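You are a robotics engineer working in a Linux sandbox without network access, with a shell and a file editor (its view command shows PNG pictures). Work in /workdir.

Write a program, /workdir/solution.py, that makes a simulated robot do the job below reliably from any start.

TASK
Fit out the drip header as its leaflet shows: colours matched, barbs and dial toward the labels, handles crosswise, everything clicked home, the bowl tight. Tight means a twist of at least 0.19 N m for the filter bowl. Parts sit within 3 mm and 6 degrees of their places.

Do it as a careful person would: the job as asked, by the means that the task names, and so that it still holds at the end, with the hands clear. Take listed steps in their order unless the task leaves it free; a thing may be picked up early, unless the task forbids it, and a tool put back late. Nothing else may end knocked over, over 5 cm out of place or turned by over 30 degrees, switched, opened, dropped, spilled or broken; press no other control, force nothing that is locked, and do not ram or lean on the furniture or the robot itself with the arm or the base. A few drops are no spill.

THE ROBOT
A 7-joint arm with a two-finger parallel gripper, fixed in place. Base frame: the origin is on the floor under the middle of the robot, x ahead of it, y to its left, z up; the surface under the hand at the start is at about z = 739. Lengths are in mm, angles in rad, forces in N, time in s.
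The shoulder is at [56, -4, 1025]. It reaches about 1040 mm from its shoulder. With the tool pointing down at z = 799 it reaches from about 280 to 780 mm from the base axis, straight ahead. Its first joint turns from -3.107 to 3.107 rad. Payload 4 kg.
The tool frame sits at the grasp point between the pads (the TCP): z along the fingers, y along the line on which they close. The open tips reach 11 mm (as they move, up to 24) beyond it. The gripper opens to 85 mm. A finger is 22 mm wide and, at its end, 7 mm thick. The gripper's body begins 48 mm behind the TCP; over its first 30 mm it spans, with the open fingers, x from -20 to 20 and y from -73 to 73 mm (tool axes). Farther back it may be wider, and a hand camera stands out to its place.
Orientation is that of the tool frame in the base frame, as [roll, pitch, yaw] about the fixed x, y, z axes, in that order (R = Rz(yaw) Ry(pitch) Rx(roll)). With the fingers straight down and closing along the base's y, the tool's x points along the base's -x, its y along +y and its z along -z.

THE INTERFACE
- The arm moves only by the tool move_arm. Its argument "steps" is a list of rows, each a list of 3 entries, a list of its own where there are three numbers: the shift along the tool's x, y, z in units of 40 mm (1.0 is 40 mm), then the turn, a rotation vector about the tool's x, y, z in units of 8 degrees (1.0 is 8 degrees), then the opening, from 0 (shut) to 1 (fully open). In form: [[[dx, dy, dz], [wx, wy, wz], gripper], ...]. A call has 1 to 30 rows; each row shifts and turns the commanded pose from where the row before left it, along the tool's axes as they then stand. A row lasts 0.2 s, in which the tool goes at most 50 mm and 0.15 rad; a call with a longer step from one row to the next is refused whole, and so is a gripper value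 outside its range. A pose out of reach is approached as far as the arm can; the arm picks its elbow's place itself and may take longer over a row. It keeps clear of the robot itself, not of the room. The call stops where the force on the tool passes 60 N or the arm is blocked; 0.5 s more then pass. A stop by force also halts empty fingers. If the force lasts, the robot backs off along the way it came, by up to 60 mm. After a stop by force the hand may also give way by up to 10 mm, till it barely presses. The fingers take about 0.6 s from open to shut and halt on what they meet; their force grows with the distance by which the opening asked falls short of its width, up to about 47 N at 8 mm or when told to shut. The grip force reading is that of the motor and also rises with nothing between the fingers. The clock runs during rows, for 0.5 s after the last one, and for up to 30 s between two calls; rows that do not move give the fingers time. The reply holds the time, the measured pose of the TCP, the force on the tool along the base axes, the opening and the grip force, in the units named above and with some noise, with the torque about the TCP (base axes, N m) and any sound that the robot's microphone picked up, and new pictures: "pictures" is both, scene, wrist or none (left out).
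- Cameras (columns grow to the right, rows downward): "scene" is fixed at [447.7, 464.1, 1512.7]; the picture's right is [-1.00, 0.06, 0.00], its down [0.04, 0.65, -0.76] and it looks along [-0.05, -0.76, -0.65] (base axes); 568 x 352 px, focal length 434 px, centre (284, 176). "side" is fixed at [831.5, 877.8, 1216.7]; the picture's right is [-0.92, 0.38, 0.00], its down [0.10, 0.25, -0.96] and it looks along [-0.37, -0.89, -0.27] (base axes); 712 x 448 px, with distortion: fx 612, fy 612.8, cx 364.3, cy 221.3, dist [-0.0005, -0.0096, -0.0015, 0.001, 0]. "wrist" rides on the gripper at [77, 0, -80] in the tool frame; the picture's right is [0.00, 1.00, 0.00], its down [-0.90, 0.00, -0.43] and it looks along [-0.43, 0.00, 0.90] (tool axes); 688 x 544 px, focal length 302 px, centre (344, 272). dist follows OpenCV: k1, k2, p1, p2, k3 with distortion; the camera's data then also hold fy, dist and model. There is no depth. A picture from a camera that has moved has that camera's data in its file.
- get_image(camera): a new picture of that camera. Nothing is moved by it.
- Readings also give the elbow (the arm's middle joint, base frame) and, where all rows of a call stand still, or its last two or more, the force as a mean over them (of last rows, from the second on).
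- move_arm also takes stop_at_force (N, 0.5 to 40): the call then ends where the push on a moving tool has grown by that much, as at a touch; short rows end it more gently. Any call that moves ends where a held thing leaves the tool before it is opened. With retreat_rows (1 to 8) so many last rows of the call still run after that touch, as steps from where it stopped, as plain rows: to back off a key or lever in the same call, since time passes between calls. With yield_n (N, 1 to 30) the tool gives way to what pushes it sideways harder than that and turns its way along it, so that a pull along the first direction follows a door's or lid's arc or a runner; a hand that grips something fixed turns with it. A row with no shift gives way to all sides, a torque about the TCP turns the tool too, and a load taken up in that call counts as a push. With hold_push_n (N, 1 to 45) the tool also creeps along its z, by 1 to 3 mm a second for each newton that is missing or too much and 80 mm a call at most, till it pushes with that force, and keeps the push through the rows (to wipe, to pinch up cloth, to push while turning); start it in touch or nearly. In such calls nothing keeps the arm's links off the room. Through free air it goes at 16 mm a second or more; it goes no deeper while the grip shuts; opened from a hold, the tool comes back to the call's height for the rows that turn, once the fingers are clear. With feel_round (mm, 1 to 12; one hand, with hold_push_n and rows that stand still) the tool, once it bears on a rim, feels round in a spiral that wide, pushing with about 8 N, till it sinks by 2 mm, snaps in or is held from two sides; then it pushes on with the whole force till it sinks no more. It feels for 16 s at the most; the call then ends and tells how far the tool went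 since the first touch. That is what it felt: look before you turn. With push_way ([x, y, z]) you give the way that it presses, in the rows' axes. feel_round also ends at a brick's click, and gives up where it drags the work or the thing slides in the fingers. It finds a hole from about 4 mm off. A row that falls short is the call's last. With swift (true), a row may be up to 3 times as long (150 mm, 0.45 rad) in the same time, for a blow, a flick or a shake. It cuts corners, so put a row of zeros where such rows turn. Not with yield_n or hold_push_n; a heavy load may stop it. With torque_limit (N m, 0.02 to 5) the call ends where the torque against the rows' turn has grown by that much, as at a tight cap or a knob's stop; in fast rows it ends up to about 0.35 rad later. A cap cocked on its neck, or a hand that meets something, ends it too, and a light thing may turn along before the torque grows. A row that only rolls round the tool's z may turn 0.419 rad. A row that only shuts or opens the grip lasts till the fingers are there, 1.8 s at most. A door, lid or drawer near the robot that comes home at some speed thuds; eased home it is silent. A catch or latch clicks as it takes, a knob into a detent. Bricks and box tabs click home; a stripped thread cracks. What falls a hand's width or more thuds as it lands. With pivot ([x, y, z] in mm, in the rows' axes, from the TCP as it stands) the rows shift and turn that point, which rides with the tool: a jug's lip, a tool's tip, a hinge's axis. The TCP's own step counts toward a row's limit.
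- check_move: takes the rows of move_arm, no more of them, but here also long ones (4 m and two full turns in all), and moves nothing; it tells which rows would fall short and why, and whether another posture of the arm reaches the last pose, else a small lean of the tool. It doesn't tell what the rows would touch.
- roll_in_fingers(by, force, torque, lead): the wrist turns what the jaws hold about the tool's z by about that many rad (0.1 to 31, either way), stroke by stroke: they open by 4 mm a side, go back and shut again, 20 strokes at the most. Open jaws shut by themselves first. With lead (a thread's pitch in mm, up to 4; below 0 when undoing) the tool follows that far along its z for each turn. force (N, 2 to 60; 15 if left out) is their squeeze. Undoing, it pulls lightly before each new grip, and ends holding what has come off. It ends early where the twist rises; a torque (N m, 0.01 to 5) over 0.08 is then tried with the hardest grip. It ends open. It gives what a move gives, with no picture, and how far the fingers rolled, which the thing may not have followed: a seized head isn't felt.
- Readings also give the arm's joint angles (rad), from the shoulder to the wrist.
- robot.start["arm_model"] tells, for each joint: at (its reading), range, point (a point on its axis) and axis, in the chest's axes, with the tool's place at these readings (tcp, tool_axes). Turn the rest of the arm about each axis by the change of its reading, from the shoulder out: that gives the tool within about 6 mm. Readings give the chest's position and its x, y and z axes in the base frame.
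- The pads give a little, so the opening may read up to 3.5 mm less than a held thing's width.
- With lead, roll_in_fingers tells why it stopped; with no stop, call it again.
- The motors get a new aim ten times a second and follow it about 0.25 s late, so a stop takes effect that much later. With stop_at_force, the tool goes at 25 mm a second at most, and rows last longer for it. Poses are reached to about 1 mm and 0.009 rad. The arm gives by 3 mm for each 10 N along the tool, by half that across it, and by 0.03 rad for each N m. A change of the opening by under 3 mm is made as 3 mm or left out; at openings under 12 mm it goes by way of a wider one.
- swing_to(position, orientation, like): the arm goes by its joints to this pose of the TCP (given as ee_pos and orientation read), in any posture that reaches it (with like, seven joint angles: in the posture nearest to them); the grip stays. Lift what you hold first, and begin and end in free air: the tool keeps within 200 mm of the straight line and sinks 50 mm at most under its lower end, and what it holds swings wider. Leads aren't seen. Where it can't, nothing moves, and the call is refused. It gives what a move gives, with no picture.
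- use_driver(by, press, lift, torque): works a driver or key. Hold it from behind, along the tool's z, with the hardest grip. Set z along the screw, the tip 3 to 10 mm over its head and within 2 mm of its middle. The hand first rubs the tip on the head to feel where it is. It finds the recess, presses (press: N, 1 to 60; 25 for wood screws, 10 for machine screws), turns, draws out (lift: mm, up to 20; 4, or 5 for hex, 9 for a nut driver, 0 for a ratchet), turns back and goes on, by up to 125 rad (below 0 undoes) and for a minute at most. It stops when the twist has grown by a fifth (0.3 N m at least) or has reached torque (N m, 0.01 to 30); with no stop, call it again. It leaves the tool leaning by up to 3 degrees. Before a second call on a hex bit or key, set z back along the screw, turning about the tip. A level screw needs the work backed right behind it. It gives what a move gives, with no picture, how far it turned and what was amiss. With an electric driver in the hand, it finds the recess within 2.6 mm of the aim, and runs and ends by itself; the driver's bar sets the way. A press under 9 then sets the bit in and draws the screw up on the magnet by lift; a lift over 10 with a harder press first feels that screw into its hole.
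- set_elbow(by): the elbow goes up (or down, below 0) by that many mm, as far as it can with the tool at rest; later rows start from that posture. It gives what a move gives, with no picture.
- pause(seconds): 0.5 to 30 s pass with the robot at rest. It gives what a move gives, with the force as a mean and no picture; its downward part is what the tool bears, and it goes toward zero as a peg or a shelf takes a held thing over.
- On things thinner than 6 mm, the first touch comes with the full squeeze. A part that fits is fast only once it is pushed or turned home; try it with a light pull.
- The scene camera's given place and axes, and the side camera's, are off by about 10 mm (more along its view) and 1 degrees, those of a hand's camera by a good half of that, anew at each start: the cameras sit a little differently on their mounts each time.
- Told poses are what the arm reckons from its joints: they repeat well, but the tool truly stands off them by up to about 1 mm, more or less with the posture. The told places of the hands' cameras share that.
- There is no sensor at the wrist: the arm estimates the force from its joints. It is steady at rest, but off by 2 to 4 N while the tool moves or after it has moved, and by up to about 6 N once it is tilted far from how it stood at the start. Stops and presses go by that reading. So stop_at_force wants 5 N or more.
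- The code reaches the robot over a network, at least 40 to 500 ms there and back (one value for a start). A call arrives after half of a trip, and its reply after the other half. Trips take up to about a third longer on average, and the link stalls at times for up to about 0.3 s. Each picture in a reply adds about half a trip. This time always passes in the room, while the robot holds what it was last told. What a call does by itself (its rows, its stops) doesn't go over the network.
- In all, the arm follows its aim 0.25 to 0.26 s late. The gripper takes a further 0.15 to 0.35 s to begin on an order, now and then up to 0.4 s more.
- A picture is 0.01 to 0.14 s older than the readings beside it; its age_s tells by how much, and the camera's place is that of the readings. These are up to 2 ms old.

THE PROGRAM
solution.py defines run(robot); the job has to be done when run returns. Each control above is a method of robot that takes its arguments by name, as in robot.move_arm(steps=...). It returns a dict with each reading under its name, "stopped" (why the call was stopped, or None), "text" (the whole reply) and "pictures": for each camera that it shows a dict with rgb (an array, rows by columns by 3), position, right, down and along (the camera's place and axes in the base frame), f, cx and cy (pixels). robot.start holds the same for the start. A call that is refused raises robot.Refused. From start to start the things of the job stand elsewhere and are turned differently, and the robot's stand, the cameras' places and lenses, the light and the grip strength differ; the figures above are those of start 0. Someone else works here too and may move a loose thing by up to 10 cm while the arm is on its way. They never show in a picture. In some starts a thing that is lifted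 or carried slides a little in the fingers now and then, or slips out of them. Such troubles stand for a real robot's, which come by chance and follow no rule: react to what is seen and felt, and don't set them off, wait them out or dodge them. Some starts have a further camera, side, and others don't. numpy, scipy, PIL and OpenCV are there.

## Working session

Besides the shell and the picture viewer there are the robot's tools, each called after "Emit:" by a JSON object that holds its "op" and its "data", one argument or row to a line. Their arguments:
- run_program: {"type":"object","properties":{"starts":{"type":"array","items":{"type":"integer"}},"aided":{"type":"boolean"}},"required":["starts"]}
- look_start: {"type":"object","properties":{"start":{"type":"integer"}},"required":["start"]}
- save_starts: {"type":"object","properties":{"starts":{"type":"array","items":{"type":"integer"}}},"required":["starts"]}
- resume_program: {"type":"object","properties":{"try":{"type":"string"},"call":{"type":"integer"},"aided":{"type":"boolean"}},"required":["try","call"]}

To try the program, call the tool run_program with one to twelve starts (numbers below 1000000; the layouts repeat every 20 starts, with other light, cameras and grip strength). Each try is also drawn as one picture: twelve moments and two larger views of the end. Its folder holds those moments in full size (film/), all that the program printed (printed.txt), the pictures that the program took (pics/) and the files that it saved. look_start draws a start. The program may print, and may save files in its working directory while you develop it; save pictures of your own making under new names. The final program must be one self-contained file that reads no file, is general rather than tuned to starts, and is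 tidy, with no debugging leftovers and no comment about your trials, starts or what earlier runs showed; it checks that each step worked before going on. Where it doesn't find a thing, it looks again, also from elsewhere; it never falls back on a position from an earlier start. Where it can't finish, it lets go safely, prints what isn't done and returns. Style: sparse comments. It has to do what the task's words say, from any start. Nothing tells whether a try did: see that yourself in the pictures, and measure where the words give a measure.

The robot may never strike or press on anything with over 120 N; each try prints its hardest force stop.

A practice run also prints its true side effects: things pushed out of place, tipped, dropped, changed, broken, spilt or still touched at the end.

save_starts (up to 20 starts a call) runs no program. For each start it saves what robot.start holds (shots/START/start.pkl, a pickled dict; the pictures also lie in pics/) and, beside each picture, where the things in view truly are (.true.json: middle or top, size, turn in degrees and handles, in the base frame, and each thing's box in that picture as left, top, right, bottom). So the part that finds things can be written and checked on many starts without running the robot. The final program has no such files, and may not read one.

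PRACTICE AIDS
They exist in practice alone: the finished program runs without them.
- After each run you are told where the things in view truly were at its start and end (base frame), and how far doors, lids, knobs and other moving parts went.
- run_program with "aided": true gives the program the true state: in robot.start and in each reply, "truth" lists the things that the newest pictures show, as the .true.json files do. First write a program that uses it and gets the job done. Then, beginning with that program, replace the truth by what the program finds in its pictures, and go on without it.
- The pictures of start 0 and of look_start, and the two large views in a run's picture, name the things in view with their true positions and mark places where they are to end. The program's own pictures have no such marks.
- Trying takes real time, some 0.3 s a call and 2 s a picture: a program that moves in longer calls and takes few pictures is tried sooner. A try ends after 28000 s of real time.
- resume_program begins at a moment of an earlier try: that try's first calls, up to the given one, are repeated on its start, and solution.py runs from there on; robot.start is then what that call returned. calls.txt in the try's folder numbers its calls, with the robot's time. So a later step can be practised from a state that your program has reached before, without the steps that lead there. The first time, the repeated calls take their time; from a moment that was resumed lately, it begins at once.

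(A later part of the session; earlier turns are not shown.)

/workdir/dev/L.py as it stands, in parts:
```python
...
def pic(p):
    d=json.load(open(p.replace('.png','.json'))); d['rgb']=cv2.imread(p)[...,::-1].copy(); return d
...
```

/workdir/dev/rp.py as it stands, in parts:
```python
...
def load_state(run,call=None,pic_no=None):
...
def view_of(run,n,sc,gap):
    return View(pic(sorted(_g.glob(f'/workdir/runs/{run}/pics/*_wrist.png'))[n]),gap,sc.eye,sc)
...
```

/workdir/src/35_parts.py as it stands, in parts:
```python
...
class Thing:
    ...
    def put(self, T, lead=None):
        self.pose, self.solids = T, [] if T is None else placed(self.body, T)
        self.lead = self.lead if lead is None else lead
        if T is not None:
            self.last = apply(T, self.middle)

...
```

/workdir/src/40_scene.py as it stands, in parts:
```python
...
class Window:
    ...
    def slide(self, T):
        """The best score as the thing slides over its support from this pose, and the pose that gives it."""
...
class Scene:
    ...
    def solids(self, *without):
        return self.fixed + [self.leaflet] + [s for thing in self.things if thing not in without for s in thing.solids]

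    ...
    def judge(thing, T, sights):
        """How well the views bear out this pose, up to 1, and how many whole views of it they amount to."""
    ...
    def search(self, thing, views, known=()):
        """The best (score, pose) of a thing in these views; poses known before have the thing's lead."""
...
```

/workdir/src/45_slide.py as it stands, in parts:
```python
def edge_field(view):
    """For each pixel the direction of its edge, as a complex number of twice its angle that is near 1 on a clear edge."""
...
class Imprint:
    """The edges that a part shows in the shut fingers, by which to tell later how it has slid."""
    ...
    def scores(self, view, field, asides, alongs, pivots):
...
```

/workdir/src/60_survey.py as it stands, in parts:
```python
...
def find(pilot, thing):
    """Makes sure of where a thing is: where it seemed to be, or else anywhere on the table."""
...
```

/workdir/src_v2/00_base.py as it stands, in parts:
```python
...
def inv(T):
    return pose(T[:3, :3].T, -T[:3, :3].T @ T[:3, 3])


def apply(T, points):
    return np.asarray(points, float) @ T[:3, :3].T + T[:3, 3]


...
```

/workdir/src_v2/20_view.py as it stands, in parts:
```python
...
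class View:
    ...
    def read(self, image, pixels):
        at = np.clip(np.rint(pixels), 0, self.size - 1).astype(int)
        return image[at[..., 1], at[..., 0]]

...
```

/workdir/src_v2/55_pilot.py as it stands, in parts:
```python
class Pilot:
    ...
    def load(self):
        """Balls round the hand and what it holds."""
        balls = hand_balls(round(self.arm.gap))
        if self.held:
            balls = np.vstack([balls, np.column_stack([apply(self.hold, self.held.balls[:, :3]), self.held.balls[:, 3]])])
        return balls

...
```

```bash
cd /workdir; cat src/70_job.py
```

```text
class Hand:
    """Picks parts up, carries them and puts them in place, watching and feeling each step."""

    def __init__(self, pilot):
        self.pilot, self.arm, self.model, self.scene = pilot, pilot.arm, pilot.model, pilot.scene
        self.grasp = self.gap = self.imprint = None

    def go_near(self, T, lift, end):
        """Travels to a pose near T, in a posture from which T and the ways out of it can be reached."""
        joints = self.model.easiest(*ways_out(T, lift))
        if joints is None or (joints := self.model.track(joints, end)) is None:
            raise Trouble('it is out of reach')
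        self.pilot.travel(joints)

    def move(self, T, stride=25.0, **options):
        if not self.arm.line(T, stride, **options):
            raise Trouble(f'the arm stopped: {self.arm.stopped}')

    def follow(self, part, T, view, afresh):
        """Finds the part in a near view; the tool pose T as it has moved with the part, or None if that is far."""
        before = part.pose
        if afresh:
            self.scene.review(part, view)
        elif (found := self.scene.polish(part, before, [view], 1.0))[0] > part.least - 0.25:
            part.put(found[1])
        twist = rotvec(part.pose[:3, :3] @ before[:3, :3].T)
        if part.lead == GLIMPSED or part.apart(before, part.pose) > 12 or np.linalg.norm(twist) > 0.25:
            return None
        return pose(t=apply(part.pose, part.middle)) @ turn(twist[2]) @ pose(t=-apply(before, part.middle)) @ T

    def pick(self, part, grasp):
        """Lifts the part; False if it does not lie as was thought."""
        T = part.pose @ grasp.approach
        part.misses.append(T)
        self.arm.opening = (hand_room(T, grasp.width, self.pilot.obstacles(part))[1] or 85) / 85
        self.go_near(T, HOVER, backed(T, HOVER))
        if (T := self.follow(part, T, self.pilot.picture(part), True)) is None:
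            return False
        T = shifted(T, max(1.2 - over_table(T, grasp.width), 0) * EZ)
        opening = hand_room(T, grasp.width, self.pilot.obstacles(part), 0.3)[1]
        if opening is None:
            return False
        self.arm.opening = opening / 85
        self.move(backed(T, 40))
        self.move(T, 6, stop_at_force=10)
        self.arm.settle(T)
        if (T := self.follow(part, T, self.pilot.picture(part), False)) is None:
            raise Trouble(f'the {part} has moved')
        self.arm.settle(shifted(T, (self.arm.tool[2, 3] - T[2, 3]) * EZ), 1.0)
        self.arm.set_gap(0)
        if not -5 < self.arm.gap - grasp.width < 2.5:
            self.arm.set_gap(opening)
            raise Trouble(f'the fingers missed the {part}')
        hold = inv(self.arm.tool) @ part.pose @ grasp.approach @ inv(grasp.tool)
        hold[1, 3] -= apply(hold, part.middle)[1]
        self.pilot.held, self.pilot.hold, self.grasp, self.gap = part, hold, grasp, self.arm.gap
        self.imprint = Imprint(self.pilot.picture(), part, hold, grasp.width)
        self.move(shifted(self.arm.tool, 20 * EZ), 8)
        self.move(shifted(self.arm.tool, (HOVER - 20) * EZ))
        part.misses, part.mirages = [], []
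        return True

    def sweep(self, part, T, stroke):
        """Pushes a part along with the shut fingertips."""
        self.arm.set_gap(0)
        self.go_near(T, HOVER, backed(T, HOVER))
        self.move(backed(T, 35))
        self.move(T, 5, stop_at_force=8)
        self.arm.line(shifted(T, stroke), 3, stop_at_force=12)
        part.put(shifted(part.pose, self.arm.tool[:3, 3] - T[:3, 3]), GLIMPSED)
        self.move(T, 8)
        self.back_off()

    def holding(self):
        return self.pilot.held is not None and self.arm.gap > self.grasp.width - 7

    def check_hold(self):
        """Notes how the part has slid in the fingers since they shut."""
        part = self.pilot.held
        if not self.holding():
            raise Trouble('it has slipped out of the fingers')
        if self.imprint:
            view = self.pilot.picture()
            score, self.pilot.hold = self.imprint.find(view)
            sights = [(view, self.scene.solids(part) + self.scene.labels + view.fingers)]
            unseen = score < 0.35 and self.scene.judge(part, view.tool @ self.pilot.hold, sights)[0] < 0.15
            if unseen or abs(self.arm.gap - self.gap) > 2.5:
                self.pilot.hold, self.imprint = self.imprint.hold, None
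                raise Trouble('it has turned in the fingers')

    def carry(self, goal):
        """Brings the held part over its goal."""
        part = self.pilot.held
        T, lift = goal @ inv(self.pilot.hold), self.scene.lift(part, goal)
        self.go_near(T, lift, shifted(T, lift * EZ))
        self.check_hold()
        T = goal @ inv(self.pilot.hold)
        if clearance(T, hand_balls(self.grasp.width), self.pilot.obstacles(part)) < -2 or over_table(T, self.grasp.width) < -3:
            raise Trouble(f'the {part} has slid too far in the fingers')
        self.move(shifted(T, lift * EZ))

    def foot(self):
        return (self.arm.tool @ self.pilot.hold)[2, 3] - TABLE

    def lower(self, goal, slow_from, force):
        """Takes the held part down to just under this pose, till it bears on something."""
        T = goal @ inv(self.pilot.hold)
        start = self.arm.tool[2, 3] - T[2, 3]
        heights = [*np.arange(start, slow_from, -5.0)[1:], *np.arange(min(start, slow_from), -4, -2.0)]
        self.arm.follow([shifted(T, height * EZ) for height in heights], stop_at_force=force)
        if not self.holding():
            raise Trouble('it has slipped out of the fingers')

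    def push(self, force, rows=6, **options):
        self.arm.rest(rows, hold_push_n=force, push_way=(-self.arm.tool[2, :3]).tolist(), **options)

    def set_down(self, place):
        """Sets the held part down and lets it go."""
        part, goal = self.pilot.held, place.goal
        for force in (7, 12):
            self.lower(goal, 8, force)
            if self.foot() < goal[2, 3] - TABLE + 3:
                break
        landed = self.imprint and abs(self.foot() + TABLE - goal[2, 3]) < 5
        self.let_go(goal, place.opening)
        part.lead = EXPECTED if landed else GLIMPSED
        self.back_off()

    def enter(self, goal):
        """Sets the held part into its seat, feeling for the hole where it meets the rim."""
        part = self.pilot.held
        for width in (3, 6):
            above = shifted(goal, (part.over - part.seat + 10) * EZ) @ inv(self.pilot.hold)
            self.move(above)
            self.arm.settle(above)
            self.lower(goal, part.rim - part.seat + 4, part.drag + 8)
            if self.is_in(goal):
                return
            self.push(part.drag + part.feel, 2, feel_round=width)
            if self.is_in(goal):
                return
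            self.move(shifted(self.arm.tool, (part.over + 15 - self.foot()) * EZ), 10)
            self.check_hold()
        raise Trouble(f'the {part} does not go in')

    def is_in(self, goal):
        """Whether the held part has gone past the rim; the bowl's thread has to hold against a light pull."""
        part = self.pilot.held
        if not self.holding():
            raise Trouble('it has slipped out of the fingers')
        if np.hypot(*(self.arm.tool @ self.pilot.hold - goal)[:2, 3]) > 8:
            return False
        if not isinstance(part, Bowl) or self.foot() > part.rim + 4:
            return self.foot() < part.rim - 5
        start = self.arm.tool
        self.arm.line(shifted(start, 9 * EZ), 1.5, stop_at_force=9)
        caught = self.arm.tool[2, 3] < start[2, 3] + 4
        self.arm.line(shifted(start, 0.5 * EZ), 2, stop_at_force=12)
        return caught

    def push_home(self, part, forces):
        """Pushes down ever harder till the part clicks; stops where it gives way to the side."""
        start, gap = self.arm.tool, self.arm.gap
        for force in forces:
            for _ in range(4):
                if (part.clicks and self.arm.clicked) or np.hypot(*(self.arm.tool - start)[:2, 3]) > 4 or abs(self.arm.gap - gap) > 2.5:
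                    return
                before = self.arm.tool[2, 3]
                self.push(force)
                if before - self.arm.tool[2, 3] < 3.5:
                    break

    def let_go(self, T, opening):
        """Opens the fingers on a part that then rests at this pose."""
        self.arm.set_gap(opening)
        self.pilot.held.put(T)
        self.pilot.held = None

    def back_off(self):
        self.move(backed(self.arm.tool, 25), 8)
        self.move(backed(self.arm.tool, HOVER - 25))

    def reach_down(self, part, height, gap):
        """Goes over a seated part; returns the tool pose with the fingertips at this height on its axis."""
        tip, solids = apply(part.pose, (0, 0, height)), self.pilot.obstacles(part)
        for lean in np.arange(0, 36, 3) * DEG:
            way_in = unit((tip - self.model.shoulder) * [1, 1, 0]) * np.sin(lean) - EZ * np.cos(lean)
            tools = np.array([backed(frame(way_in, level(k * np.pi / 6), tip), fingertip(gap)) for k in range(12)])
            costs = strain_at(self.model, tools, 45) + [hand_room(T, gap, solids)[0] for T in tools]
            if costs.min() < 3:
                self.arm.opening = gap / 85
                self.go_near(tools[costs.argmin()], 45, backed(tools[costs.argmin()], 45))
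                return tools[costs.argmin()]
        raise Trouble(f'the top of the {part} is out of reach')

    def press(self, part):
        """Presses a seated part down with the fingertips; returns how high its foot then stands."""
        T = self.reach_down(part, part.height, part.press_gap)
        self.arm.set_gap(part.press_gap)
        self.move(shifted(T, 16 * EZ))
        self.arm.settle(shifted(T, 16 * EZ))
        self.arm.line(shifted(T, -8 * EZ), 2, stop_at_force=7)
        self.push_home(part, (30, 45) if part.clicks or part.drag else (15,))
        self.push(6, 3)
        foot = apply(self.arm.tool, (0, 0, fingertip(part.press_gap) - 1.3))[2] - part.height - TABLE
        self.move(shifted(self.arm.tool, 50 * EZ))
        return foot

    def screw(self, bowl):
        """Turns the bowl down its thread, after a turn back if it has jammed before; True once it is tight."""
        T = self.reach_down(bowl, bowl.height - 30, 72)
        self.move(T, 6, stop_at_force=10)
        self.arm.settle(T)
        if bowl.home:
            self.arm.call('roll_in_fingers', by=-5.0, force=45, torque=3 * TIGHT, lead=-3)
        tight = False
        for _ in range(4):
            self.arm.call('roll_in_fingers', by=25.0, force=30, torque=TIGHT, lead=3)
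            if tight := 'twist' in (self.arm.stopped or ''):
                break
        self.arm.set_gap(76)
        self.back_off()
        return tight


TIGHT = 0.45
TRIES = 20


class Job:
    """Works through the leaflet's steps."""

    def __init__(self, pilot):
        self.pilot, self.arm, self.scene, self.hand = pilot, pilot.arm, pilot.scene, Hand(pilot)
        self.busy = None  # the part that the hand is at

    def inspect(self, part, views):
        """Measures where a part has come to stand in its seat; False if it isn't seen there."""
        score, T = self.scene.measure(part, views)
        if seen := score > part.least - 0.1:
            part.put(T, EXPECTED)
        return seen

    def finish(self, part):
        """Drives home a part that stands in its seat, and feels how high it then stands."""
        self.busy, self.arm.clicked = part, False
        if isinstance(part, Bowl):
            part.home = self.hand.screw(part)
        high = self.hand.press(part) - part.seat
        if not isinstance(part, Bowl):
            part.home |= self.arm.clicked or high < (0.5 if part.clicks else 2)
        if not (part.home and -3.5 < high < 2.5):
            raise Trouble(f'the {part} does not go home')
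        if part.turns:
            self.inspect(part, [self.pilot.picture(part)])
        part.fitted = self.scene.true_to_seat(part)

    def carry_out(self, plan):
        part, goal, hand = plan.part, plan.place.goal, self.hand
        self.busy = part
        if not hand.pick(part, plan.grasp):
            return
        part.home = False
        hand.carry(goal)
        if not self.scene.in_seat(part, goal):
            part.moves += 1
            hand.set_down(plan.place)
            return
        self.arm.clicked = False
        hand.enter(goal)
        if plan.final:
            hand.push_home(part, part.pushes)
        foot = hand.foot()
        part.home = self.arm.clicked if part.clicks else bool(part.pushes) and abs(foot - part.seat) < 2.5
        hand.let_go(shifted(goal, np.clip(foot - part.seat, 0, part.rim - part.seat) * EZ), plan.place.opening)
        views = [self.pilot.picture(part)]
        hand.back_off()
        if not (self.inspect(part, views + [self.pilot.picture(part)]) or part.home and part.clicks):
            raise Trouble(f'the {part} is not seen in its seat')
        part.fitted = part.home and self.scene.true_to_seat(part) and part.pose[2, 3] - TABLE < part.seat + 3.5

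    def advance(self, part):
        """Makes one move toward fitting a part, once all things that may have moved are found again."""
        self.busy = None
        for thing in self.scene.things:
            if thing.pose is not None and thing is not part:
                with contextlib.suppress(Trouble):
                    find(self.pilot, thing)
        find(self.pilot, part)
        if self.scene.true_to_seat(part):
            return self.finish(part)
        plan = plan_for(self.pilot, part)
        if not plan or plan.cost > 14:
            plan = plan_room_for(self.pilot, part, plan.cost - 5 if plan else 25) or plan
        if plan:
            return self.carry_out(plan)
        self.busy = part
        if sweep := plan_sweep(self.pilot, part):
            return self.hand.sweep(part, *sweep)
        raise Trouble(f'there is no way to take hold of the {part}')

    def recover(self):
        """Frees the hand after a step has failed; what it still holds goes down on the table."""
        pilot, arm, hand, part = self.pilot, self.arm, self.hand, self.pilot.held
        for _ in range(2):
            if hand.holding():
                with contextlib.suppress(Trouble):
                    return self.put_aside(part)
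        if pilot.held:
            if hand.holding():
                arm.line(shifted(arm.tool, (TABLE - lowest(arm.tool, pilot.load())) * EZ), 4, stop_at_force=7)
            hand.let_go(self.scene.landing(part, arm.tool @ pilot.hold), hand.grasp.width + 12)
            part.moves = 0
        if self.busy:
            self.busy.lead = GLIMPSED
        if lowest(arm.tool, pilot.load()) < TABLE + 55 or clearance(arm.tool, pilot.load(), self.scene.solids()) < 20:
            arm.line(backed(arm.tool, 50), 10, stop_at_force=25)
        return None

    def put_aside(self, part):
        hand = self.hand
        if hand.foot() < part.over + 15:
            hand.move(shifted(self.arm.tool, (part.over + 15 - hand.foot()) * EZ), 10)
        hand.check_hold()
        T, spots = self.arm.tool @ self.pilot.hold, free_spots(self.pilot, part, self.arm.tool[:3, 3])
        for rest in [part.settled(T)] + [part.resting(rest, 0, EZ) for rest in part.rests]:
            if place := table_goals(self.pilot, part, rest, spots).place(hand.grasp._replace(tool=inv(self.pilot.hold))):
                part.moves = 0
                hand.carry(place.goal)
                return hand.set_down(place)
        raise Trouble(f'there is no place for the {part}')

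    def fit(self, parts):
        """Fits the parts of one step, in any order; one that gives trouble waits for the others."""
        waiting, tries = list(parts), collections.Counter()
        while waiting:
            part = waiting[0]
            tries[part] += 1
            try:
                self.advance(part)
            except Trouble as trouble:
                print(f'{part}: {trouble}')
                self.recover()
                tries[part] += TRIES // 3 * (part.pose is None)
                waiting = waiting[1:] + [part]
            waiting = [part for part in waiting if not part.fitted and tries[part] < TRIES]
        return all(part.fitted for part in parts)

    def do(self):
        for thing in self.scene.things:
            with contextlib.suppress(Trouble):
                find(self.pilot, thing)
        for _, parts in itertools.groupby(self.scene.parts, type):
            if not self.fit(list(parts)):
                break


def run(robot):
    pilot = Pilot(robot)
    try:
        survey(pilot)
        Job(pilot).do()
    except Trouble as trouble:
        print(trouble)
    with contextlib.suppress(Trouble):
        pilot.arm.set_gap(85 if pilot.held else pilot.arm.gap)
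        pilot.arm.rise(60)
    undone = [str(part) for part in pilot.scene.parts if not part.fitted] if pilot.scene else ['any part']
    print('Not fitted: ' + ', '.join(undone) if undone else 'The drip header is fitted out.')
```

```bash
cd /workdir; cat dev/h_log.py dev/h_run.py dev/h_drop.py dev/build.py dev/L.py dev/mkpairs.py dev/pairs.py
```

```text
import pickle, os, time, re, traceback
np.set_printoptions(precision=1, suppress=True, linewidth=220)
NAMES={'cartridge':'flow cartridge','tap':'line tap','handle':'tap handle','gauge':'pressure gauge','spine':'filter spine','disc pack':'filter disc pack','bowl':'filter bowl'}
class D: log=None; t=0; n=0; pic=0; truth={}; P=None; quiet=False
def tname(p): return (p.colour+' ' if p.colour in COLOURS else '')+NAMES.get(p.name,p.name)
def log(*a):
    if D.log: print(*[f'{x:.1f}' if isinstance(x,(float,np.floating)) else x for x in a],file=D.log,flush=True)
def hv(v): return np.asarray(v,float)@D.P.scene.header[:3,:3]
def vs_truth(p,T=None):
    T=p.pose if T is None else T; t=D.truth.get(tname(p))
    if not t or T is None: return ''
    c=apply(T,(p.corners.max(0)+p.corners.min(0))/2); hy=heading(D.P.scene.header[:3,0])/DEG
    return f"[err {hv(c-t['centre'])} true {apply(inv(D.P.scene.header),t['centre'])} yaw {wrap(t['yaw']-hy,360):.0f} tilt {t['tilt']}]"
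def rel(T):
    F=inv(D.P.scene.header)@T; return f'{F[:3,3]} rv{rotvec(F[:3,:3])/DEG}'
class Spy:
    def __init__(s,r): s.r=r; s.start=r.start; s.Refused=r.Refused
    def __getattr__(s,name):
        def call(**k):
            try: x=getattr(s.r,name)(**k)
            except s.Refused as e: D.n+=1; log('    REFUSED',name,str(e)[:200]); raise
            D.n+=1; D.t=x.get('time',D.t)
            if name=='get_image': D.pic+=1; D.truth={t['name']:t for t in x.get('truth',[])}
            extra=' | '.join(l for l in x.get('text','').split('\n') if l and not re.match(r'(time|ee_pos|orientation|wrist_force|ft_torque|finger_gap|grasp_force|joint|elbow|chest|mean force|picture)',l))
            opts={a:b for a,b in k.items() if a in('stop_at_force','hold_push_n','feel_round','torque')}
            if name!='get_image' and (x.get('stopped') or 'heard' in extra or 'hold_push_n' in k or name=='roll_in_fingers'):
                T=pose(Rotation.from_euler('xyz',x['orientation']).as_matrix(),x['ee_pos']); P=D.P
                log(f'    c{D.n} t{D.t:.0f}',*opts.items(),'foot' if P.held else 'tcp',apply(inv(P.scene.header),(T@P.hold if P.held else T)[:3,3]) if P.scene else '','F',np.array(x['wrist_force']).round(),'gap',x['finger_gap'],extra[:200])
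            return x
        return call
def wrapm(cls,name,after=None,before=None):
    old=getattr(cls,name)
    def new(self,*a,**k):
        b=before(self,*a) if before else None
        x=old(self,*a,**k)
        if after: after(self,x,b,*a)
        return x
    setattr(cls,name,new)
def state():
    sc=D.P.scene
    return dict(model=D.P.model,H=sc.header,eye=D.P.eye,white=sc.white,leaflet=sc.leaflet.corners,opening=D.P.arm.opening,
                things={str(t):(t.pose,t.last,getattr(t,'home',0),getattr(t,'fitted',0),getattr(t,'moves',0),t.lead) for t in sc.things})
def b_adv(self,p):
    log(f'## {p} c{D.n} t{D.t:.0f} pic{D.pic} cpu{time.process_time():.0f}')
    if not D.quiet: s=state(); s['model']=vars(s['model']); pickle.dump(s,open(f'state_{D.n}.pkl','wb'))
wrapm(Job,'advance',lambda self,x,b,p:log('  ->',p,'home',p.home,'fitted',p.fitted) if p.home else None,b_adv)
_plan_for=plan_for
def plan_for(pilot,p):
    t=time.process_time(); pl=_plan_for(pilot,p)
    log('  plan',p,'none' if not pl else f'{"F" if pl.final else "s"}{pl.cost:.1f} {tilt_of(p.pose@pl.grasp.approach)/DEG:.0f}/{tilt_of(pl.place.goal@pl.grasp.tool)/DEG:.0f} w{pl.grasp.width} tcp{pl.grasp.tool[:3,3]} open{pl.place.opening}',f'up{p.pose[2,2]:.2f} cpu{time.process_time()-t:.1f}')
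    return pl
def a_follow(self,x,b,p,T,view,afresh):
    sc=self.scene
    log('  hover' if afresh else '  down',f'pic{D.pic}','LOST' if p.pose is None else f'moved {hv(p.last-apply(b,p.middle))} apart {p.apart(b,p.pose):.1f} score {sc.judge(p,p.pose,sc.sights(p,p.pose,[view]))[0]:.2f}',vs_truth(p),'REPLAN' if x is None else '')
wrapm(Hand,'follow',a_follow,lambda self,p,*a:p.pose)
def a_pick(self,x,b,p,g): log(f'  picked gap {self.arm.gap} edges {len(self.imprint.points)}' if x else '  not picked')
wrapm(Hand,'pick',a_pick)
def a_imp(self,x,b,view):
    p=D.P.held
    log(f'  hold pic{D.pic} score {x[0]:.2f}','' if x[1] is self.hold else f'SLID {apply(x[1],p.middle)-apply(self.hold,p.middle)} {rotvec(x[1][:3,:3]@self.hold[:3,:3].T)/DEG}',vs_truth(p,view.tool@x[1]))
wrapm(Imprint,'find',a_imp)
wrapm(Hand,'sweep',before=lambda self,p,T,st:log('  SWEEP',p,hv(st),'tilt',tilt_of(T)/DEG))
_study=study
def study(pilot,t):
    a,c,T0=D.pic,time.process_time(),t.pose; _study(pilot,t)
    log(f'  STUDY {t} pic{a+1}-{D.pic} t{D.t:.0f} cpu{time.process_time()-c:.0f}',getattr(D,'st',''),'LOST' if t.pose is None else f'{rel(t.pose)} up{t.pose[2,2]:.2f} apart {t.apart(T0,t.pose):.0f}',vs_truth(t,T0 if t.pose is None else None)); D.st=''
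wrapm(Scene,'study',lambda self,x,b,p,v,r:setattr(D,'st',f'{r[0]:.2f}>{x[0]:.2f}'))
wrapm(Hand,'is_in',lambda self,x,b,g:log('  in' if x else '  NOT in','foot',self.foot()))
wrapm(Hand,'press',lambda self,x,b,p:log('  pressed foot',x,'click',self.arm.clicked))
wrapm(Hand,'let_go',before=lambda self,T,o:log('  let go',self.foot()-(T[2,3]-TABLE)))
def a_measure(self,x,b,p,views): log(f'  measure pic{D.pic} {x[0]:.2f}',rel(x[1]),vs_truth(p,x[1]))
wrapm(Scene,'measure',a_measure)
def a_update(self,x,b,view,*w):
    for t,(T,l) in zip(self.things,b):
        if t.pose is not T or t.lead!=l: log(f'  update pic{D.pic}',t,'DOUBT' if t.pose is T else 'found' if T is None else f'apart {t.apart(T,t.pose):.0f} up {T[2,2]:.1f}>{t.pose[2,2]:.1f}',vs_truth(t))
wrapm(Scene,'update',a_update,lambda self,*a:[(t.pose,t.lead) for t in self.things])
def b_recover(self): log('  TROUBLE',re.sub(r'\s+',' ',traceback.format_exc().strip().split('\n')[-1]),'@',[f.name for f in traceback.extract_tb(__import__('sys').exc_info()[2])][1:])
wrapm(Job,'recover',before=b_recover)
wrapm(Pilot,'__init__',before=lambda self,r:setattr(D,'P',self))
wrapm(Job,'do',before=lambda self:log(f'surveyed t{D.t:.0f} missing',[str(t) for t in self.scene.things if t.pose is None]))
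_run=run
def run(robot):
    D.log=open('log.txt','a')
    _run(Spy(robot))
    log(f'END t{D.t:.0f} cpu{time.process_time():.0f} calls{D.n} pics{D.pic}',[str(p) for p in D.P.scene.parts if not p.fitted])
N=int(os.getcwd().split('start')[-1].split('_')[0]); RNG=np.random.default_rng(N); DROPPED=set()
def do(self):
    log(f'surveyed t{D.t:.0f} missing',[str(t) for t in self.scene.things if t.pose is None])
    cols=COLOURS[N%3:N%3+(1 if N%2 else 2)]; rest=(Spine,Pack,Bowl) if N%2 else (Gauge,)
    for thing in self.scene.things:
        with contextlib.suppress(Trouble): find(self.pilot,thing)
    for _, parts in itertools.groupby(self.scene.parts, type):
        self.fit([p for p in parts if p.colour in cols or isinstance(p,rest)])
Job.do=do
TRIES=9
_carry=Hand.carry
def carry(self,goal):
    p=self.pilot.held
    if p in DROPPED or (not self.scene.in_seat(p,goal) and RNG.random()<.6): return _carry(self,goal)
    DROPPED.add(p); mode=RNG.choice(3,p=[.3,.55,.15])
    if mode: _carry(self,goal)
    for k in range(20*(mode==1)):
        T=shifted(self.arm.tool,10*EZ+level(RNG.uniform(0,6.3))*RNG.uniform(12,70))
        if all(clearance(between(self.arm.tool,T,s),self.pilot.load(),self.pilot.obstacles(p))>8 for s in (.5,1)): self.move(T); break
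    log('  INJECTED drop mode',mode,rel(self.arm.tool@self.pilot.hold))
    self.arm.set_gap(min(self.grasp.width+15,85)); self.arm.set_gap(0)
    raise Trouble('practice drop')
Hand.carry=carry
import sys,glob
# build.py [harness.py ...] : concatenates src into solution.py
s=''.join(open(f).read() for f in sorted(glob.glob('/workdir/src/*.py')))
for h in sys.argv[1:]: s+='\n\n'+open(h).read()
open('/workdir/solution.py','w').write(s)
import glob as _g, json, pickle, sys, time, os
exec(''.join(open(f).read() for f in sorted(_g.glob('/workdir/src/*.py'))))
np.set_printoptions(precision=2, suppress=True, linewidth=190)
def pic(p):
    d=json.load(open(p.replace('.png','.json'))); d['rgb']=cv2.imread(p)[...,::-1].copy(); return d
exec(open('/workdir/dev/masks.py').read())
# mkpairs.py RUN : (imprint picture, check picture, hold, true slide) of a logged aided run -> dev/pairs_RUN.pkl
exec(open('/workdir/dev/rp.py').read())
import re
def vec(s): return np.array(s.split(),float)
out=[]
for f in sorted(_g.glob(f'/workdir/runs/{sys.argv[1]}_start*/log.txt')):
    run=f.split('/')[-2]
    for b in open(f).read().split('## ')[1:]:
        if '  hold pic' not in b or 'picked gap' not in b: continue
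        sc=load_state(run,int(re.search(r' c(\d+) ',b).group(1)))
        for m in re.finditer(r'STUDY (.*?) pic.*? \[(.*?)\] rv\[(.*?)\] up',b):
            sc.by[m.group(1)].put(sc.header@pose(rot(vec(m.group(3))*DEG),vec(m.group(2))),STUDIED)
        name,w,op=re.findall(r'plan (.*?) [Fs]\d.* w(\d+) .*open(\d+)',b)[-1]; p=sc.by[name]; w=int(w)
        n=int(re.search(r'hover pic(\d+)',b).group(1)); gap=float(re.search(r'picked gap (\S+)',b).group(1))
        sc.review(p,view_of(run,n,sc,w+18)); s,T=sc.polish(p,p.pose,[view_of(run,n+1,sc,w+18)],1.0)
        if s>p.least-.25: p.put(T)
        v=view_of(run,n+2,sc,gap); hold=inv(v.tool)@p.pose; hold[1,3]-=apply(hold,p.middle)[1]
        t0=apply(sc.header,vec(re.search(r'down pic.*true \[(.*?)\]',b).group(1))); c0=apply(inv(v.tool),t0)
        for m in re.finditer(r'hold pic(\d+) .*true \[(.*?)\] yaw (\S+) tilt (\d+)',b):
            k=int(m.group(1)); u=view_of(run,k,sc,gap)
            out.append(dict(run=run,call=int(re.search(r' c(\d+) ',b).group(1)),name=name,w=w,gap=gap,ref=n+2,chk=k,hold=hold,c0=c0,true=apply(inv(u.tool),apply(sc.header,vec(m.group(2))))-c0,tilt=int(m.group(4))))
pickle.dump(out,open(f'/workdir/dev/pairs_{sys.argv[1]}.pkl','wb')); print(len(out))
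for d in out:
    if np.hypot(*d['true'][::2])>2.2: print(d['run'],d['name'],d['chk'],d['true'].round(1),d['tilt'])
# pairs.py run:refpic:checkpic ... side-by-side crops
import sys,glob,cv2,numpy as np
out=[]
for a in sys.argv[1:]:
    r,*ns=a.split(':'); fs=sorted(glob.glob(f'/workdir/runs/{r.replace("_","_start")}/pics/*_wrist.png'))
    for n in ns:
        im=cv2.imread(fs[int(n)])[190:490,224:464]; im=(255*(im/255.)**.7).astype(np.uint8); cv2.putText(im,f'{r} {n}',(4,14),0,.5,(0,255,255)); out.append(im)
while len(out)%8: out.append(out[0]*0)
cv2.imwrite('/tmp/m.png',np.vstack([np.hstack(out[i:i+8]) for i in range(0,len(out),8)]))
```

View /workdir/start0/pics/000_scene.png

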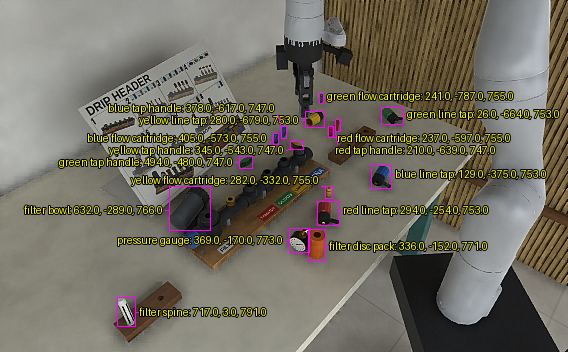

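```bash
cd /workdir; cp -r src src_v3; cat dev/rp.py; python3 - <<'E'
import re
s=open('/workdir/dev/mkpairs.py').read()
s=s.replace("if '  hold pic' not in b or 'picked gap' not in b: continue","if '  hold pic' not in b or 'picked gap' not in b or not re.search(r'down pic.*true \\[',b): continue")
open('/workdir/dev/mkpairs.py','w').write(s)
E
OMP_NUM_THREADS=1 python3 dev/mkpairs.py 012
```

```text
# helpers to reload pictures and states of a logged run
exec(open('/workdir/dev/L.py').read())
def load_state(run,call=None,pic_no=None):
    d=f'/workdir/runs/{run}'
    if call is None:
        heads=[(int(c),int(p)) for c,p in __import__('re').findall(r'## .* c(\d+) t\d+ pic(\d+)',open(d+'/log.txt').read())]
        call=[c for c,p in heads if p<pic_no][-1]
    s=pickle.load(open(f'{d}/state_{call}.pkl','rb')); sc=Scene(s['H'],list(COLOURS)); sc.white=s['white']; sc.leaflet=Solid(s['leaflet'],'print')
    for t in sc.things:
        T,last,t.home,t.fitted,t.moves,*l=s['things'][str(t)]; t.put(T,l[0] if l else EXPECTED); t.last=last
    sc.by={str(t):t for t in sc.things}; sc.eye=s['eye']; sc.model=Kinematics.__new__(Kinematics); vars(sc.model).update(s['model'])
    return sc
def view_of(run,n,sc,gap):
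    return View(pic(sorted(_g.glob(f'/workdir/runs/{run}/pics/*_wrist.png'))[n]),gap,sc.eye,sc)
def overlay(v,solids,im=None,col=(0,255,0)):
    im=gam(v,.7) if im is None else im
    for s in solids:
        p=v.cast(s)
        if len(p): cv2.polylines(im,[cv2.convexHull(np.rint(p*8).astype(np.int32))],True,col,1,cv2.LINE_AA,3)
    return im
163
012_start1 green handle 67 [-1.   1.  -2.6] 1
012_start12 red handle 139 [-2.2  1.5 -0.1] 7
012_start12 gauge 149 [1.1 0.9 5.9] 67
012_start2 gauge 178 [-17.7   0.   10.2] 27
012_start2 gauge 179 [-18.2   0.7   9.7] 28
012_start2 gauge 180 [-18.9   0.7   9.1] 20
012_start2 gauge 181 [-18.9   0.8   9.3] 20
012_start2 gauge 182 [-18.7   0.3   8.6] 86
012_start3 red handle 50 [-0.8  1.4 -3.1] 0
012_start3 disc pack 94 [-0.9 -0.5 20.4] 1
012_start4 gauge 170 [ 0.2  0.4 17.3] 1
012_start4 gauge 184 [-0.5  2.  -3.4] 15
012_start4 gauge 185 [-0.5  2.1 -3.9] 14
012_start4 gauge 198 [-0.1  0.6  5.7] 1
012_start9 red handle 62 [ 1.6  0.1 -1.7] 0
```

```bash
cd /workdir; python3 dev/pairs.py 012_2:177:178 012_3:93:94 012_4:169:170 012_4:197:198 012_12:148:149 012_4:183:184:185; grep -n "pic17[0-9]\|pic18[0-5]" runs/012_start2/log.txt | cut -c1-170 | head -20; python3 - <<'E'
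import pickle
for r in ('011','012'):
    P=pickle.load(open(f'/workdir/dev/pairs_{r}.pkl','rb'))
    print(r,len(P),P[0].keys() if isinstance(P[0],dict) else type(P[0]))
E
```

```text
264:  hold pic171 score 0.48  [err [-1.2  0.3 -0.5] true [  82.7 -147.4   68. ] yaw 15 tilt 67]
266:## gauge c706 t1426 pic171 cpu211
267:  STUDY disc pack pic172-174 t1449 cpu2 0.95>0.95 [124.1 139.7   0.1] rv[  0.1  -0.2 135.6] up1.00 apart 0 [err [ 0.4 -0.   0.1] true [123.7 139.6  32. ] yaw -82 tilt
269:  hover pic175 moved [-1.7 -0.9 -0.9] apart 4.2 score 0.84 [err [-0.8  0.3 -1. ] true [  80.6 -148.2   19. ] yaw 15 tilt 75] 
270:  down pic176 moved [ 0.3  0.1 -0.1] apart 0.3 score 0.82 [err [-0.5  0.4 -1.1] true [  80.6 -148.2   19. ] yaw 15 tilt 75] 
272:  hold pic178 score 0.30 SLID [-0.5  0.  -3. ] [0. 0. 0.] [err [18.3 -0.1  9.4] true [ 49.5  -1.1 136. ] yaw 0 tilt 27]
277:  hold pic179 score 0.34 SLID [-3.2  0.  -0.9] [-0.   1.4 -0. ] [err [15.8  0.4  7.5] true [ 53.   -0.4 112. ] yaw 0 tilt 28]
282:  hold pic180 score 0.29 SLID [-0.9  0.  -3.8] [-0.   5.7 -0. ] [err [20.4  1.2  8.5] true [ 60.1  -0.4 110. ] yaw 2 tilt 20]
284:  hold pic181 score 0.29 SLID [-1.9  0.  -3.4] [-0.   2.9 -0. ] [err [18.7  1.2  8.5] true [ 60.1  -0.4 112. ] yaw 2 tilt 20]
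285:  hold pic182 score 0.28 SLID [-6.  0. -1.] [0. 0. 0.] [err [-0.7  0.1 14.7] true [  81.3 -150.3   47. ] yaw 0 tilt 86]
289:## gauge c753 t1531 pic182 cpu222
290:  STUDY gauge pic183-185 t1548 cpu10 0.82>0.82 [ 125.6 -148.1    8.4] rv[  1.  -74.5   2.8] up0.27 apart 12 [err [ 0.  -0.  -1.3] true [  91.9 -149.6   19. ] yaw 2 ti
011 124 dict_keys(['run', 'call', 'name', 'w', 'gap', 'ref', 'chk', 'G', 'P', 'Ph', 'true', 'true0'])
012 163 dict_keys(['run', 'call', 'name', 'w', 'gap', 'ref', 'chk', 'hold', 'c0', 'true', 'tilt'])
```

View /tmp/m.png

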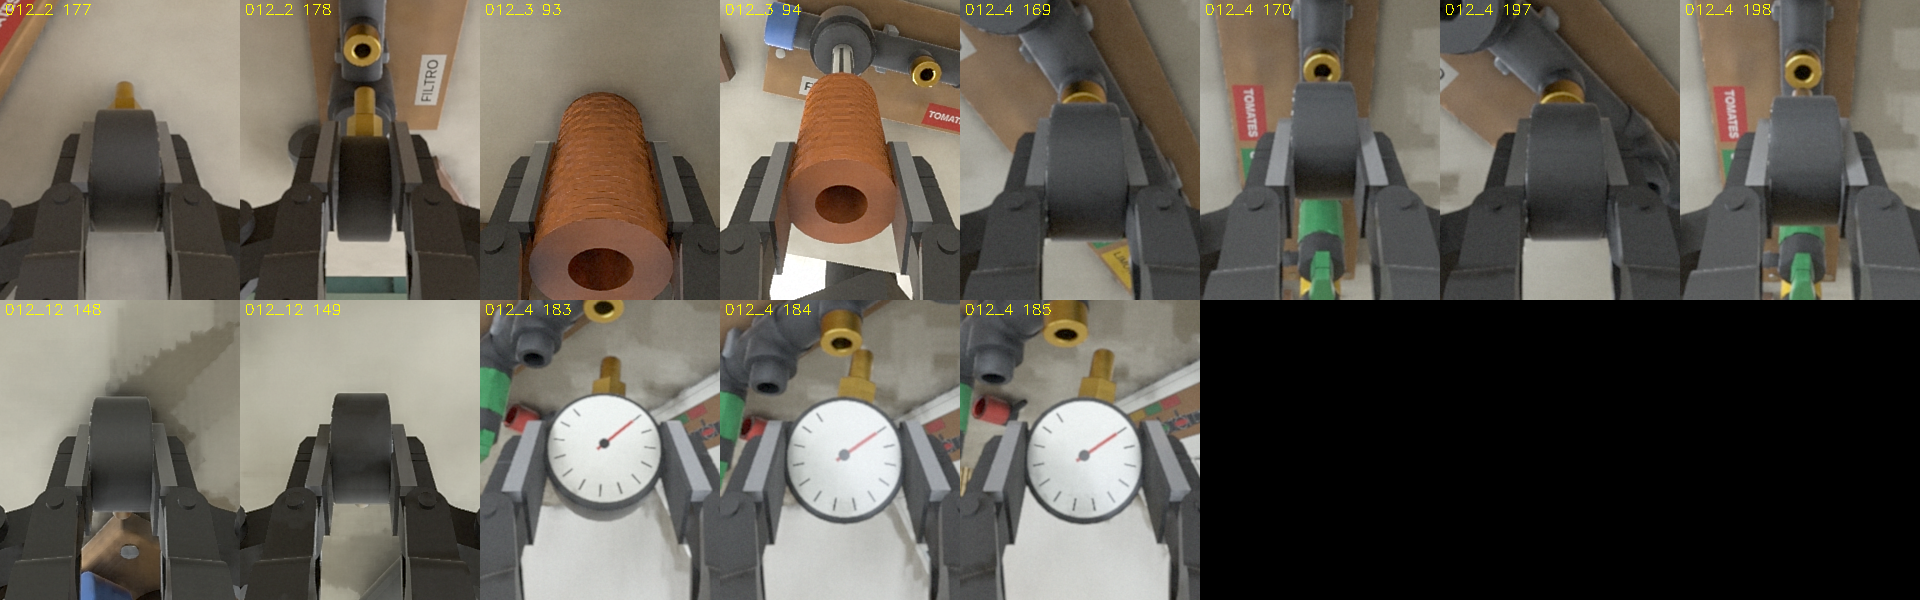

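```bash
cd /workdir; cat > dev/t_wide.py <<'E'
exec(open('/workdir/dev/rp.py').read())
P=pickle.load(open('/workdir/dev/pairs_012.pkl','rb'))
res=[]
for d in P:
    sc=load_state(d['run'],d['call']); p=sc.by[d['name']]
    ref=view_of(d['run'],d['ref'],sc,d['gap']); im=Imprint(ref,p,d['hold'],d['w'])
    p.put(None); v=view_of(d['run'],d['chk'],sc,d['gap'])
    field=edge_field(v)
    ranges=np.arange(-20,20.1,1.0),np.arange(-14,28.1,1.0),np.arange(-0.55,0.56,0.05)
    S=im.scores(v,field,*ranges)
    G=np.meshgrid(*ranges,indexing='ij')
    from scipy.ndimage import maximum_filter
    pk=np.argwhere(S==maximum_filter(S,5)); pk=pk[np.argsort(-S[tuple(pk.T)])][:12]
    sights=[(v,sc.solids(p)+sc.labels+v.fingers)]
    def info(H):
        return (apply(H@inv(d['hold']),d['c0'])-d['c0']), sc.judge(p,v.tool@H,sights)[0]
    s0,H0=im.find(v); still=im.scores(v,field,[0],[0],[0]).item()
    c=[(S[tuple(k)],[g[tuple(k)] for g in G],*info(im.slide(*[g[tuple(k)] for g in G])@d['hold'])) for k in pk]
    res.append(dict(d,still=still,still_j=info(d['hold'])[1],narrow=(s0,*info(H0)),wide=c,ref_j=sc.judge(p,ref.tool@d['hold'],[(ref,sc.solids(p)+sc.labels+ref.fingers)])[0]))
pickle.dump(res,open('/tmp/wide.pkl','wb'))
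for r in res:
    if np.hypot(*r['true'][::2])>2.2:
        print(r['run'],r['name'],r['chk'],'true',r['true'].round(1),f"still {r['still']:.2f} j {r['still_j']:.2f} refj {r['ref_j']:.2f} narrow {r['narrow'][0]:.2f} {r['narrow'][1].round(0)} j {r['narrow'][2]:.2f}")
        if np.hypot(*(r['true']-r['narrow'][1])[::2])>3:
            for s,g,m,j in r['wide'][:6]: print(f'     {s:.2f} j {j:.2f}',np.round(g,2),m.round(0))
E
OMP_NUM_THREADS=1 timeout 570 python3 dev/t_wide.py
```

```text
012_start1 green handle 67 true [-1.   1.  -2.6] still 0.30 j 0.66 refj 0.64 narrow 0.37 [-0. -0.  0.] j 0.66
012_start12 red handle 139 true [-2.2  1.5 -0.1] still 0.53 j 0.59 refj 0.60 narrow 0.56 [0. 0. 0.] j 0.59
012_start12 gauge 149 true [1.1 0.9 5.9] still 0.34 j 0.59 refj 0.63 narrow 0.51 [-0. -0.  3.] j 0.72
     0.51 j 0.74 [-2.   9.   0.3] [-0. -0. 13.]
     0.51 j 0.83 [-1.    6.    0.25] [ 0. -0.  9.]
     0.51 j 0.72 [0. 3. 0.] [-0. -0.  3.]
     0.50 j 0.59 [2.   5.   0.25] [ 3. -0.  8.]
     0.49 j 0.73 [-2.    8.    0.55] [ 2. -0. 14.]
     0.48 j 0.54 [4.   2.   0.55] [ 8. -0.  8.]
012_start2 gauge 178 true [-17.7   0.   10.2] still 0.07 j 0.38 refj 0.78 narrow 0.26 [-1. -0. -3.] j 0.49
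     0.51 j 0.71 [-15.    9.    0.4] [-14.  -0.   8.]
     0.50 j 0.82 [-19.   12.    0.4] [-18.  -0.  11.]
     0.49 j 0.63 [-11.    6.    0.4] [-10.  -0.   5.]
     0.46 j 0.55 [-8.   4.   0.4] [-7. -0.  3.]
     0.45 j 0.45 [-3.    0.    0.45] [-2. -0. -1.]
     0.44 j 0.16 [-18.   -9.    0.3] [-17.  -0. -10.]
012_start2 gauge 179 true [-18.2   0.7   9.7] still 0.06 j 0.26 refj 0.78 narrow 0.31 [-2. -0. -2.] j 0.46
     0.51 j 0.72 [-15.    9.    0.4] [-14.  -0.   8.]
     0.51 j 0.55 [-7.   3.   0.4] [-6. -0.  2.]
     0.50 j 0.41 [-3.    0.    0.45] [-2. -0. -1.]
     0.49 j 0.77 [-19.   12.    0.4] [-18.  -0.  11.]
     0.49 j 0.64 [-11.    6.    0.4] [-10.  -0.   5.]
     0.49 j 0.79 [-20.    12.     0.55] [-19.  -0.  10.]
012_start2 gauge 180 true [-18.9   0.7   9.1] still -0.01 j 0.23 refj 0.78 narrow 0.31 [-6. -0. -1.] j 0.47
     0.50 j 0.49 [-8.   2.   0.4] [-7. -0.  1.]
     0.49 j 0.68 [-15.     7.     0.45] [-14.  -0.   6.]
     0.49 j 0.74 [-18.     9.     0.45] [-17.  -0.   8.]
     0.48 j 0.60 [-12.     5.     0.35] [-11.  -0.   4.]
     0.46 j 0.44 [-4.   -1.    0.45] [-3. -0. -2.]
     0.43 j 0.39 [ 0.   -4.    0.45] [ 1. -0. -5.]
012_start2 gauge 181 true [-18.9   0.8   9.3] still 0.01 j 0.21 refj 0.78 narrow 0.29 [-1. -0. -4.] j 0.37
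     0.49 j 0.75 [-19.   10.    0.4] [-18.  -0.   9.]
     0.49 j 0.52 [-8.   2.   0.4] [-7. -0.  1.]
     0.48 j 0.62 [-11.     4.     0.35] [-10.  -0.   3.]
     0.48 j 0.77 [-20.    10.     0.55] [-19.  -0.   8.]
     0.48 j 0.70 [-15.    7.    0.4] [-14.  -0.   6.]
     0.47 j 0.45 [-4.   -1.    0.45] [-3. -0. -2.]
012_start2 gauge 182 true [-18.7   0.3   8.6] still 0.03 j 0.14 refj 0.78 narrow 0.27 [-7. -0. -0.] j 0.58
     0.44 j 0.80 [-18.    9.    0.3] [-17.  -0.   8.]
     0.43 j 0.52 [-11.     4.     0.35] [-10.  -0.   3.]
     0.43 j 0.66 [-15.    7.    0.3] [-14.  -0.   6.]
     0.42 j 0.37 [-7.   1.   0.4] [-6. -0. -0.]
     0.40 j 0.29 [-4.   -1.    0.35] [-3. -0. -2.]
     0.38 j 0.21 [ 0.  -4.   0.4] [ 1. -0. -5.]
012_start3 red handle 50 true [-0.8  1.4 -3.1] still 0.23 j 0.71 refj 0.76 narrow 0.36 [-0.  0. -2.] j 0.76
012_start3 disc pack 94 true [-0.9 -0.5 20.4] still 0.09 j 0.25 refj 0.77 narrow 0.16 [-0.  0.  0.] j 0.25
     0.31 j 0.90 [ 0. 21.  0.] [-0.  0. 21.]
     0.26 j 0.81 [-5.   24.   -0.05] [-5.  0. 24.]
     0.23 j 0.53 [-4.  20.  -0.5] [-2.  0. 22.]
     0.22 j 0.35 [ 9.  22.  -0.4] [11.  0. 23.]
     0.22 j 0.70 [-11.   27.   -0.1] [-11.   0.  27.]
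     0.22 j 0.60 [ 6.   5.  -0.5] [8. 0. 7.]
012_start4 gauge 170 true [ 0.2  0.4 17.3] still 0.06 j -0.43 refj 0.82 narrow 0.34 [ 0. -0. 14.] j 0.08
     0.34 j 0.12 [-1.   16.   -0.05] [-1. -0. 16.]
     0.34 j 0.12 [ 1.   19.    0.25] [ 1. -0. 19.]
     0.33 j -0.07 [ 6.   14.    0.25] [ 6. -0. 14.]
     0.33 j -0.07 [-7.   19.   -0.15] [-7. -0. 19.]
     0.32 j -0.14 [-6.  16.  -0.2] [-6. -0. 16.]
     0.32 j 0.09 [-7. 22.  0.] [-7. -0. 22.]
012_start4 gauge 184 true [-0.5  2.  -3.4] still 0.10 j -0.08 refj 0.27 narrow 0.31 [-2.  0. -0.] j 0.21
     0.39 j 0.38 [-3.  -2.   0.4] [ 3.  0. -4.]
     0.35 j 0.39 [-3.   -2.    0.25] [ 1.  0. -3.]
     0.31 j 0.20 [-5.    2.    0.25] [-1.  0.  1.]
     0.28 j 0.22 [-7.    1.    0.45] [-0.  0. -2.]
     0.26 j 0.11 [-13.     6.     0.45] [-6.  0.  3.]
     0.26 j 0.20 [ 1.   -8.    0.55] [  9.   0. -12.]
012_start4 gauge 185 true [-0.5  2.1 -3.9] still 0.09 j -0.14 refj 0.27 narrow 0.31 [-2.  0. -0.] j 0.20
     0.36 j 0.28 [-3.  -2.   0.4] [ 3.  0. -4.]
     0.35 j 0.22 [-3.   -3.    0.25] [ 1.  0. -4.]
     0.31 j 0.19 [-4.   0.   0.1] [-2.  0. -0.]
     0.29 j 0.08 [-11.    4.    0.4] [-5.  0.  2.]
     0.24 j -0.31 [-18.     3.    -0.35] [-24.   0.   3.]
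     0.24 j -0.31 [-15.    0.   -0.4] [-21.   0.  -0.]
012_start4 gauge 198 true [-0.1  0.6  5.7] still 0.03 j -0.30 refj 0.84 narrow 0.30 [-1. -0.  6.] j 0.06
012_start9 red handle 62 true [ 1.6  0.1 -1.7] still 0.37 j 0.77 refj 0.76 narrow 0.37 [-0. -0.  0.] j 0.77
```

```bash
cd /workdir; cat > /tmp/t.py <<'E'
import pickle,numpy as np
np.set_printoptions(precision=1,suppress=True,linewidth=200)
R=pickle.load(open('/tmp/wide.pkl','rb'))
for wj in (0.3,0.5,0.8):
  for pen,cap in ((0.006,0.1),(0.01,0.15),(0.015,0.15),(0.015,0.2),(0.02,0.25)):
    errs=[]
    for r in R:
        c=[(r['still']+0.08+wj*r['still_j'],np.zeros(3),r['still'],r['still_j'])]
        if r['still']<0.6:
            c+=[(s+wj*j-min(cap,pen*(1.5*abs(g[0])+abs(g[1])+40*abs(g[2]))),m,s,j) for s,g,m,j in r['wide']]
        b=max(c,key=lambda x:x[0]); errs.append(np.hypot(*(b[1]-r['true'])[::2]))
    errs=np.array(errs); print(wj,pen,cap,(errs>2).sum(),(errs>3).sum(),(errs>5).sum(),errs.mean().round(2),[(R[k]['run'][9:],R[k]['name'],R[k]['chk'],round(errs[k])) for k in np.flatnonzero(errs>3.5)])
E
python3 /tmp/t.py
```

```text
0.3 0.006 0.1 13 5 0 0.96 [('2', 'gauge', 179, 5), ('4', 'yellow cartridge', 38, 4), ('4', 'gauge', 184, 4)]
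0.3 0.01 0.15 13 5 0 0.96 [('2', 'gauge', 179, 5), ('4', 'gauge', 184, 4)]
0.3 0.015 0.15 12 5 0 0.95 [('2', 'gauge', 179, 5), ('4', 'gauge', 184, 4)]
0.3 0.015 0.2 12 5 0 0.95 [('2', 'gauge', 179, 5), ('4', 'gauge', 184, 4)]
0.3 0.02 0.25 12 5 0 0.95 [('2', 'gauge', 179, 5), ('4', 'gauge', 184, 4)]
0.5 0.006 0.1 11 3 0 0.92 [('4', 'gauge', 184, 4)]
0.5 0.01 0.15 12 4 0 0.93 [('4', 'gauge', 184, 4)]
0.5 0.015 0.15 11 4 0 0.92 [('4', 'gauge', 184, 4)]
0.5 0.015 0.2 11 4 0 0.92 [('4', 'gauge', 184, 4)]
0.5 0.02 0.25 11 4 0 0.92 [('4', 'gauge', 184, 4)]
0.8 0.006 0.1 13 6 2 1.04 [('1', 'green handle', 63, 14), ('12', 'red handle', 113, 5), ('4', 'green cartridge', 29, 6), ('4', 'gauge', 184, 4)]
0.8 0.01 0.15 13 5 1 0.96 [('4', 'green cartridge', 29, 6), ('4', 'gauge', 184, 4)]
0.8 0.015 0.15 13 5 1 0.96 [('4', 'green cartridge', 29, 6), ('4', 'gauge', 184, 4)]
0.8 0.015 0.2 12 4 0 0.93 [('4', 'gauge', 184, 4)]
0.8 0.02 0.25 11 4 0 0.92 [('4', 'gauge', 184, 4)]
```

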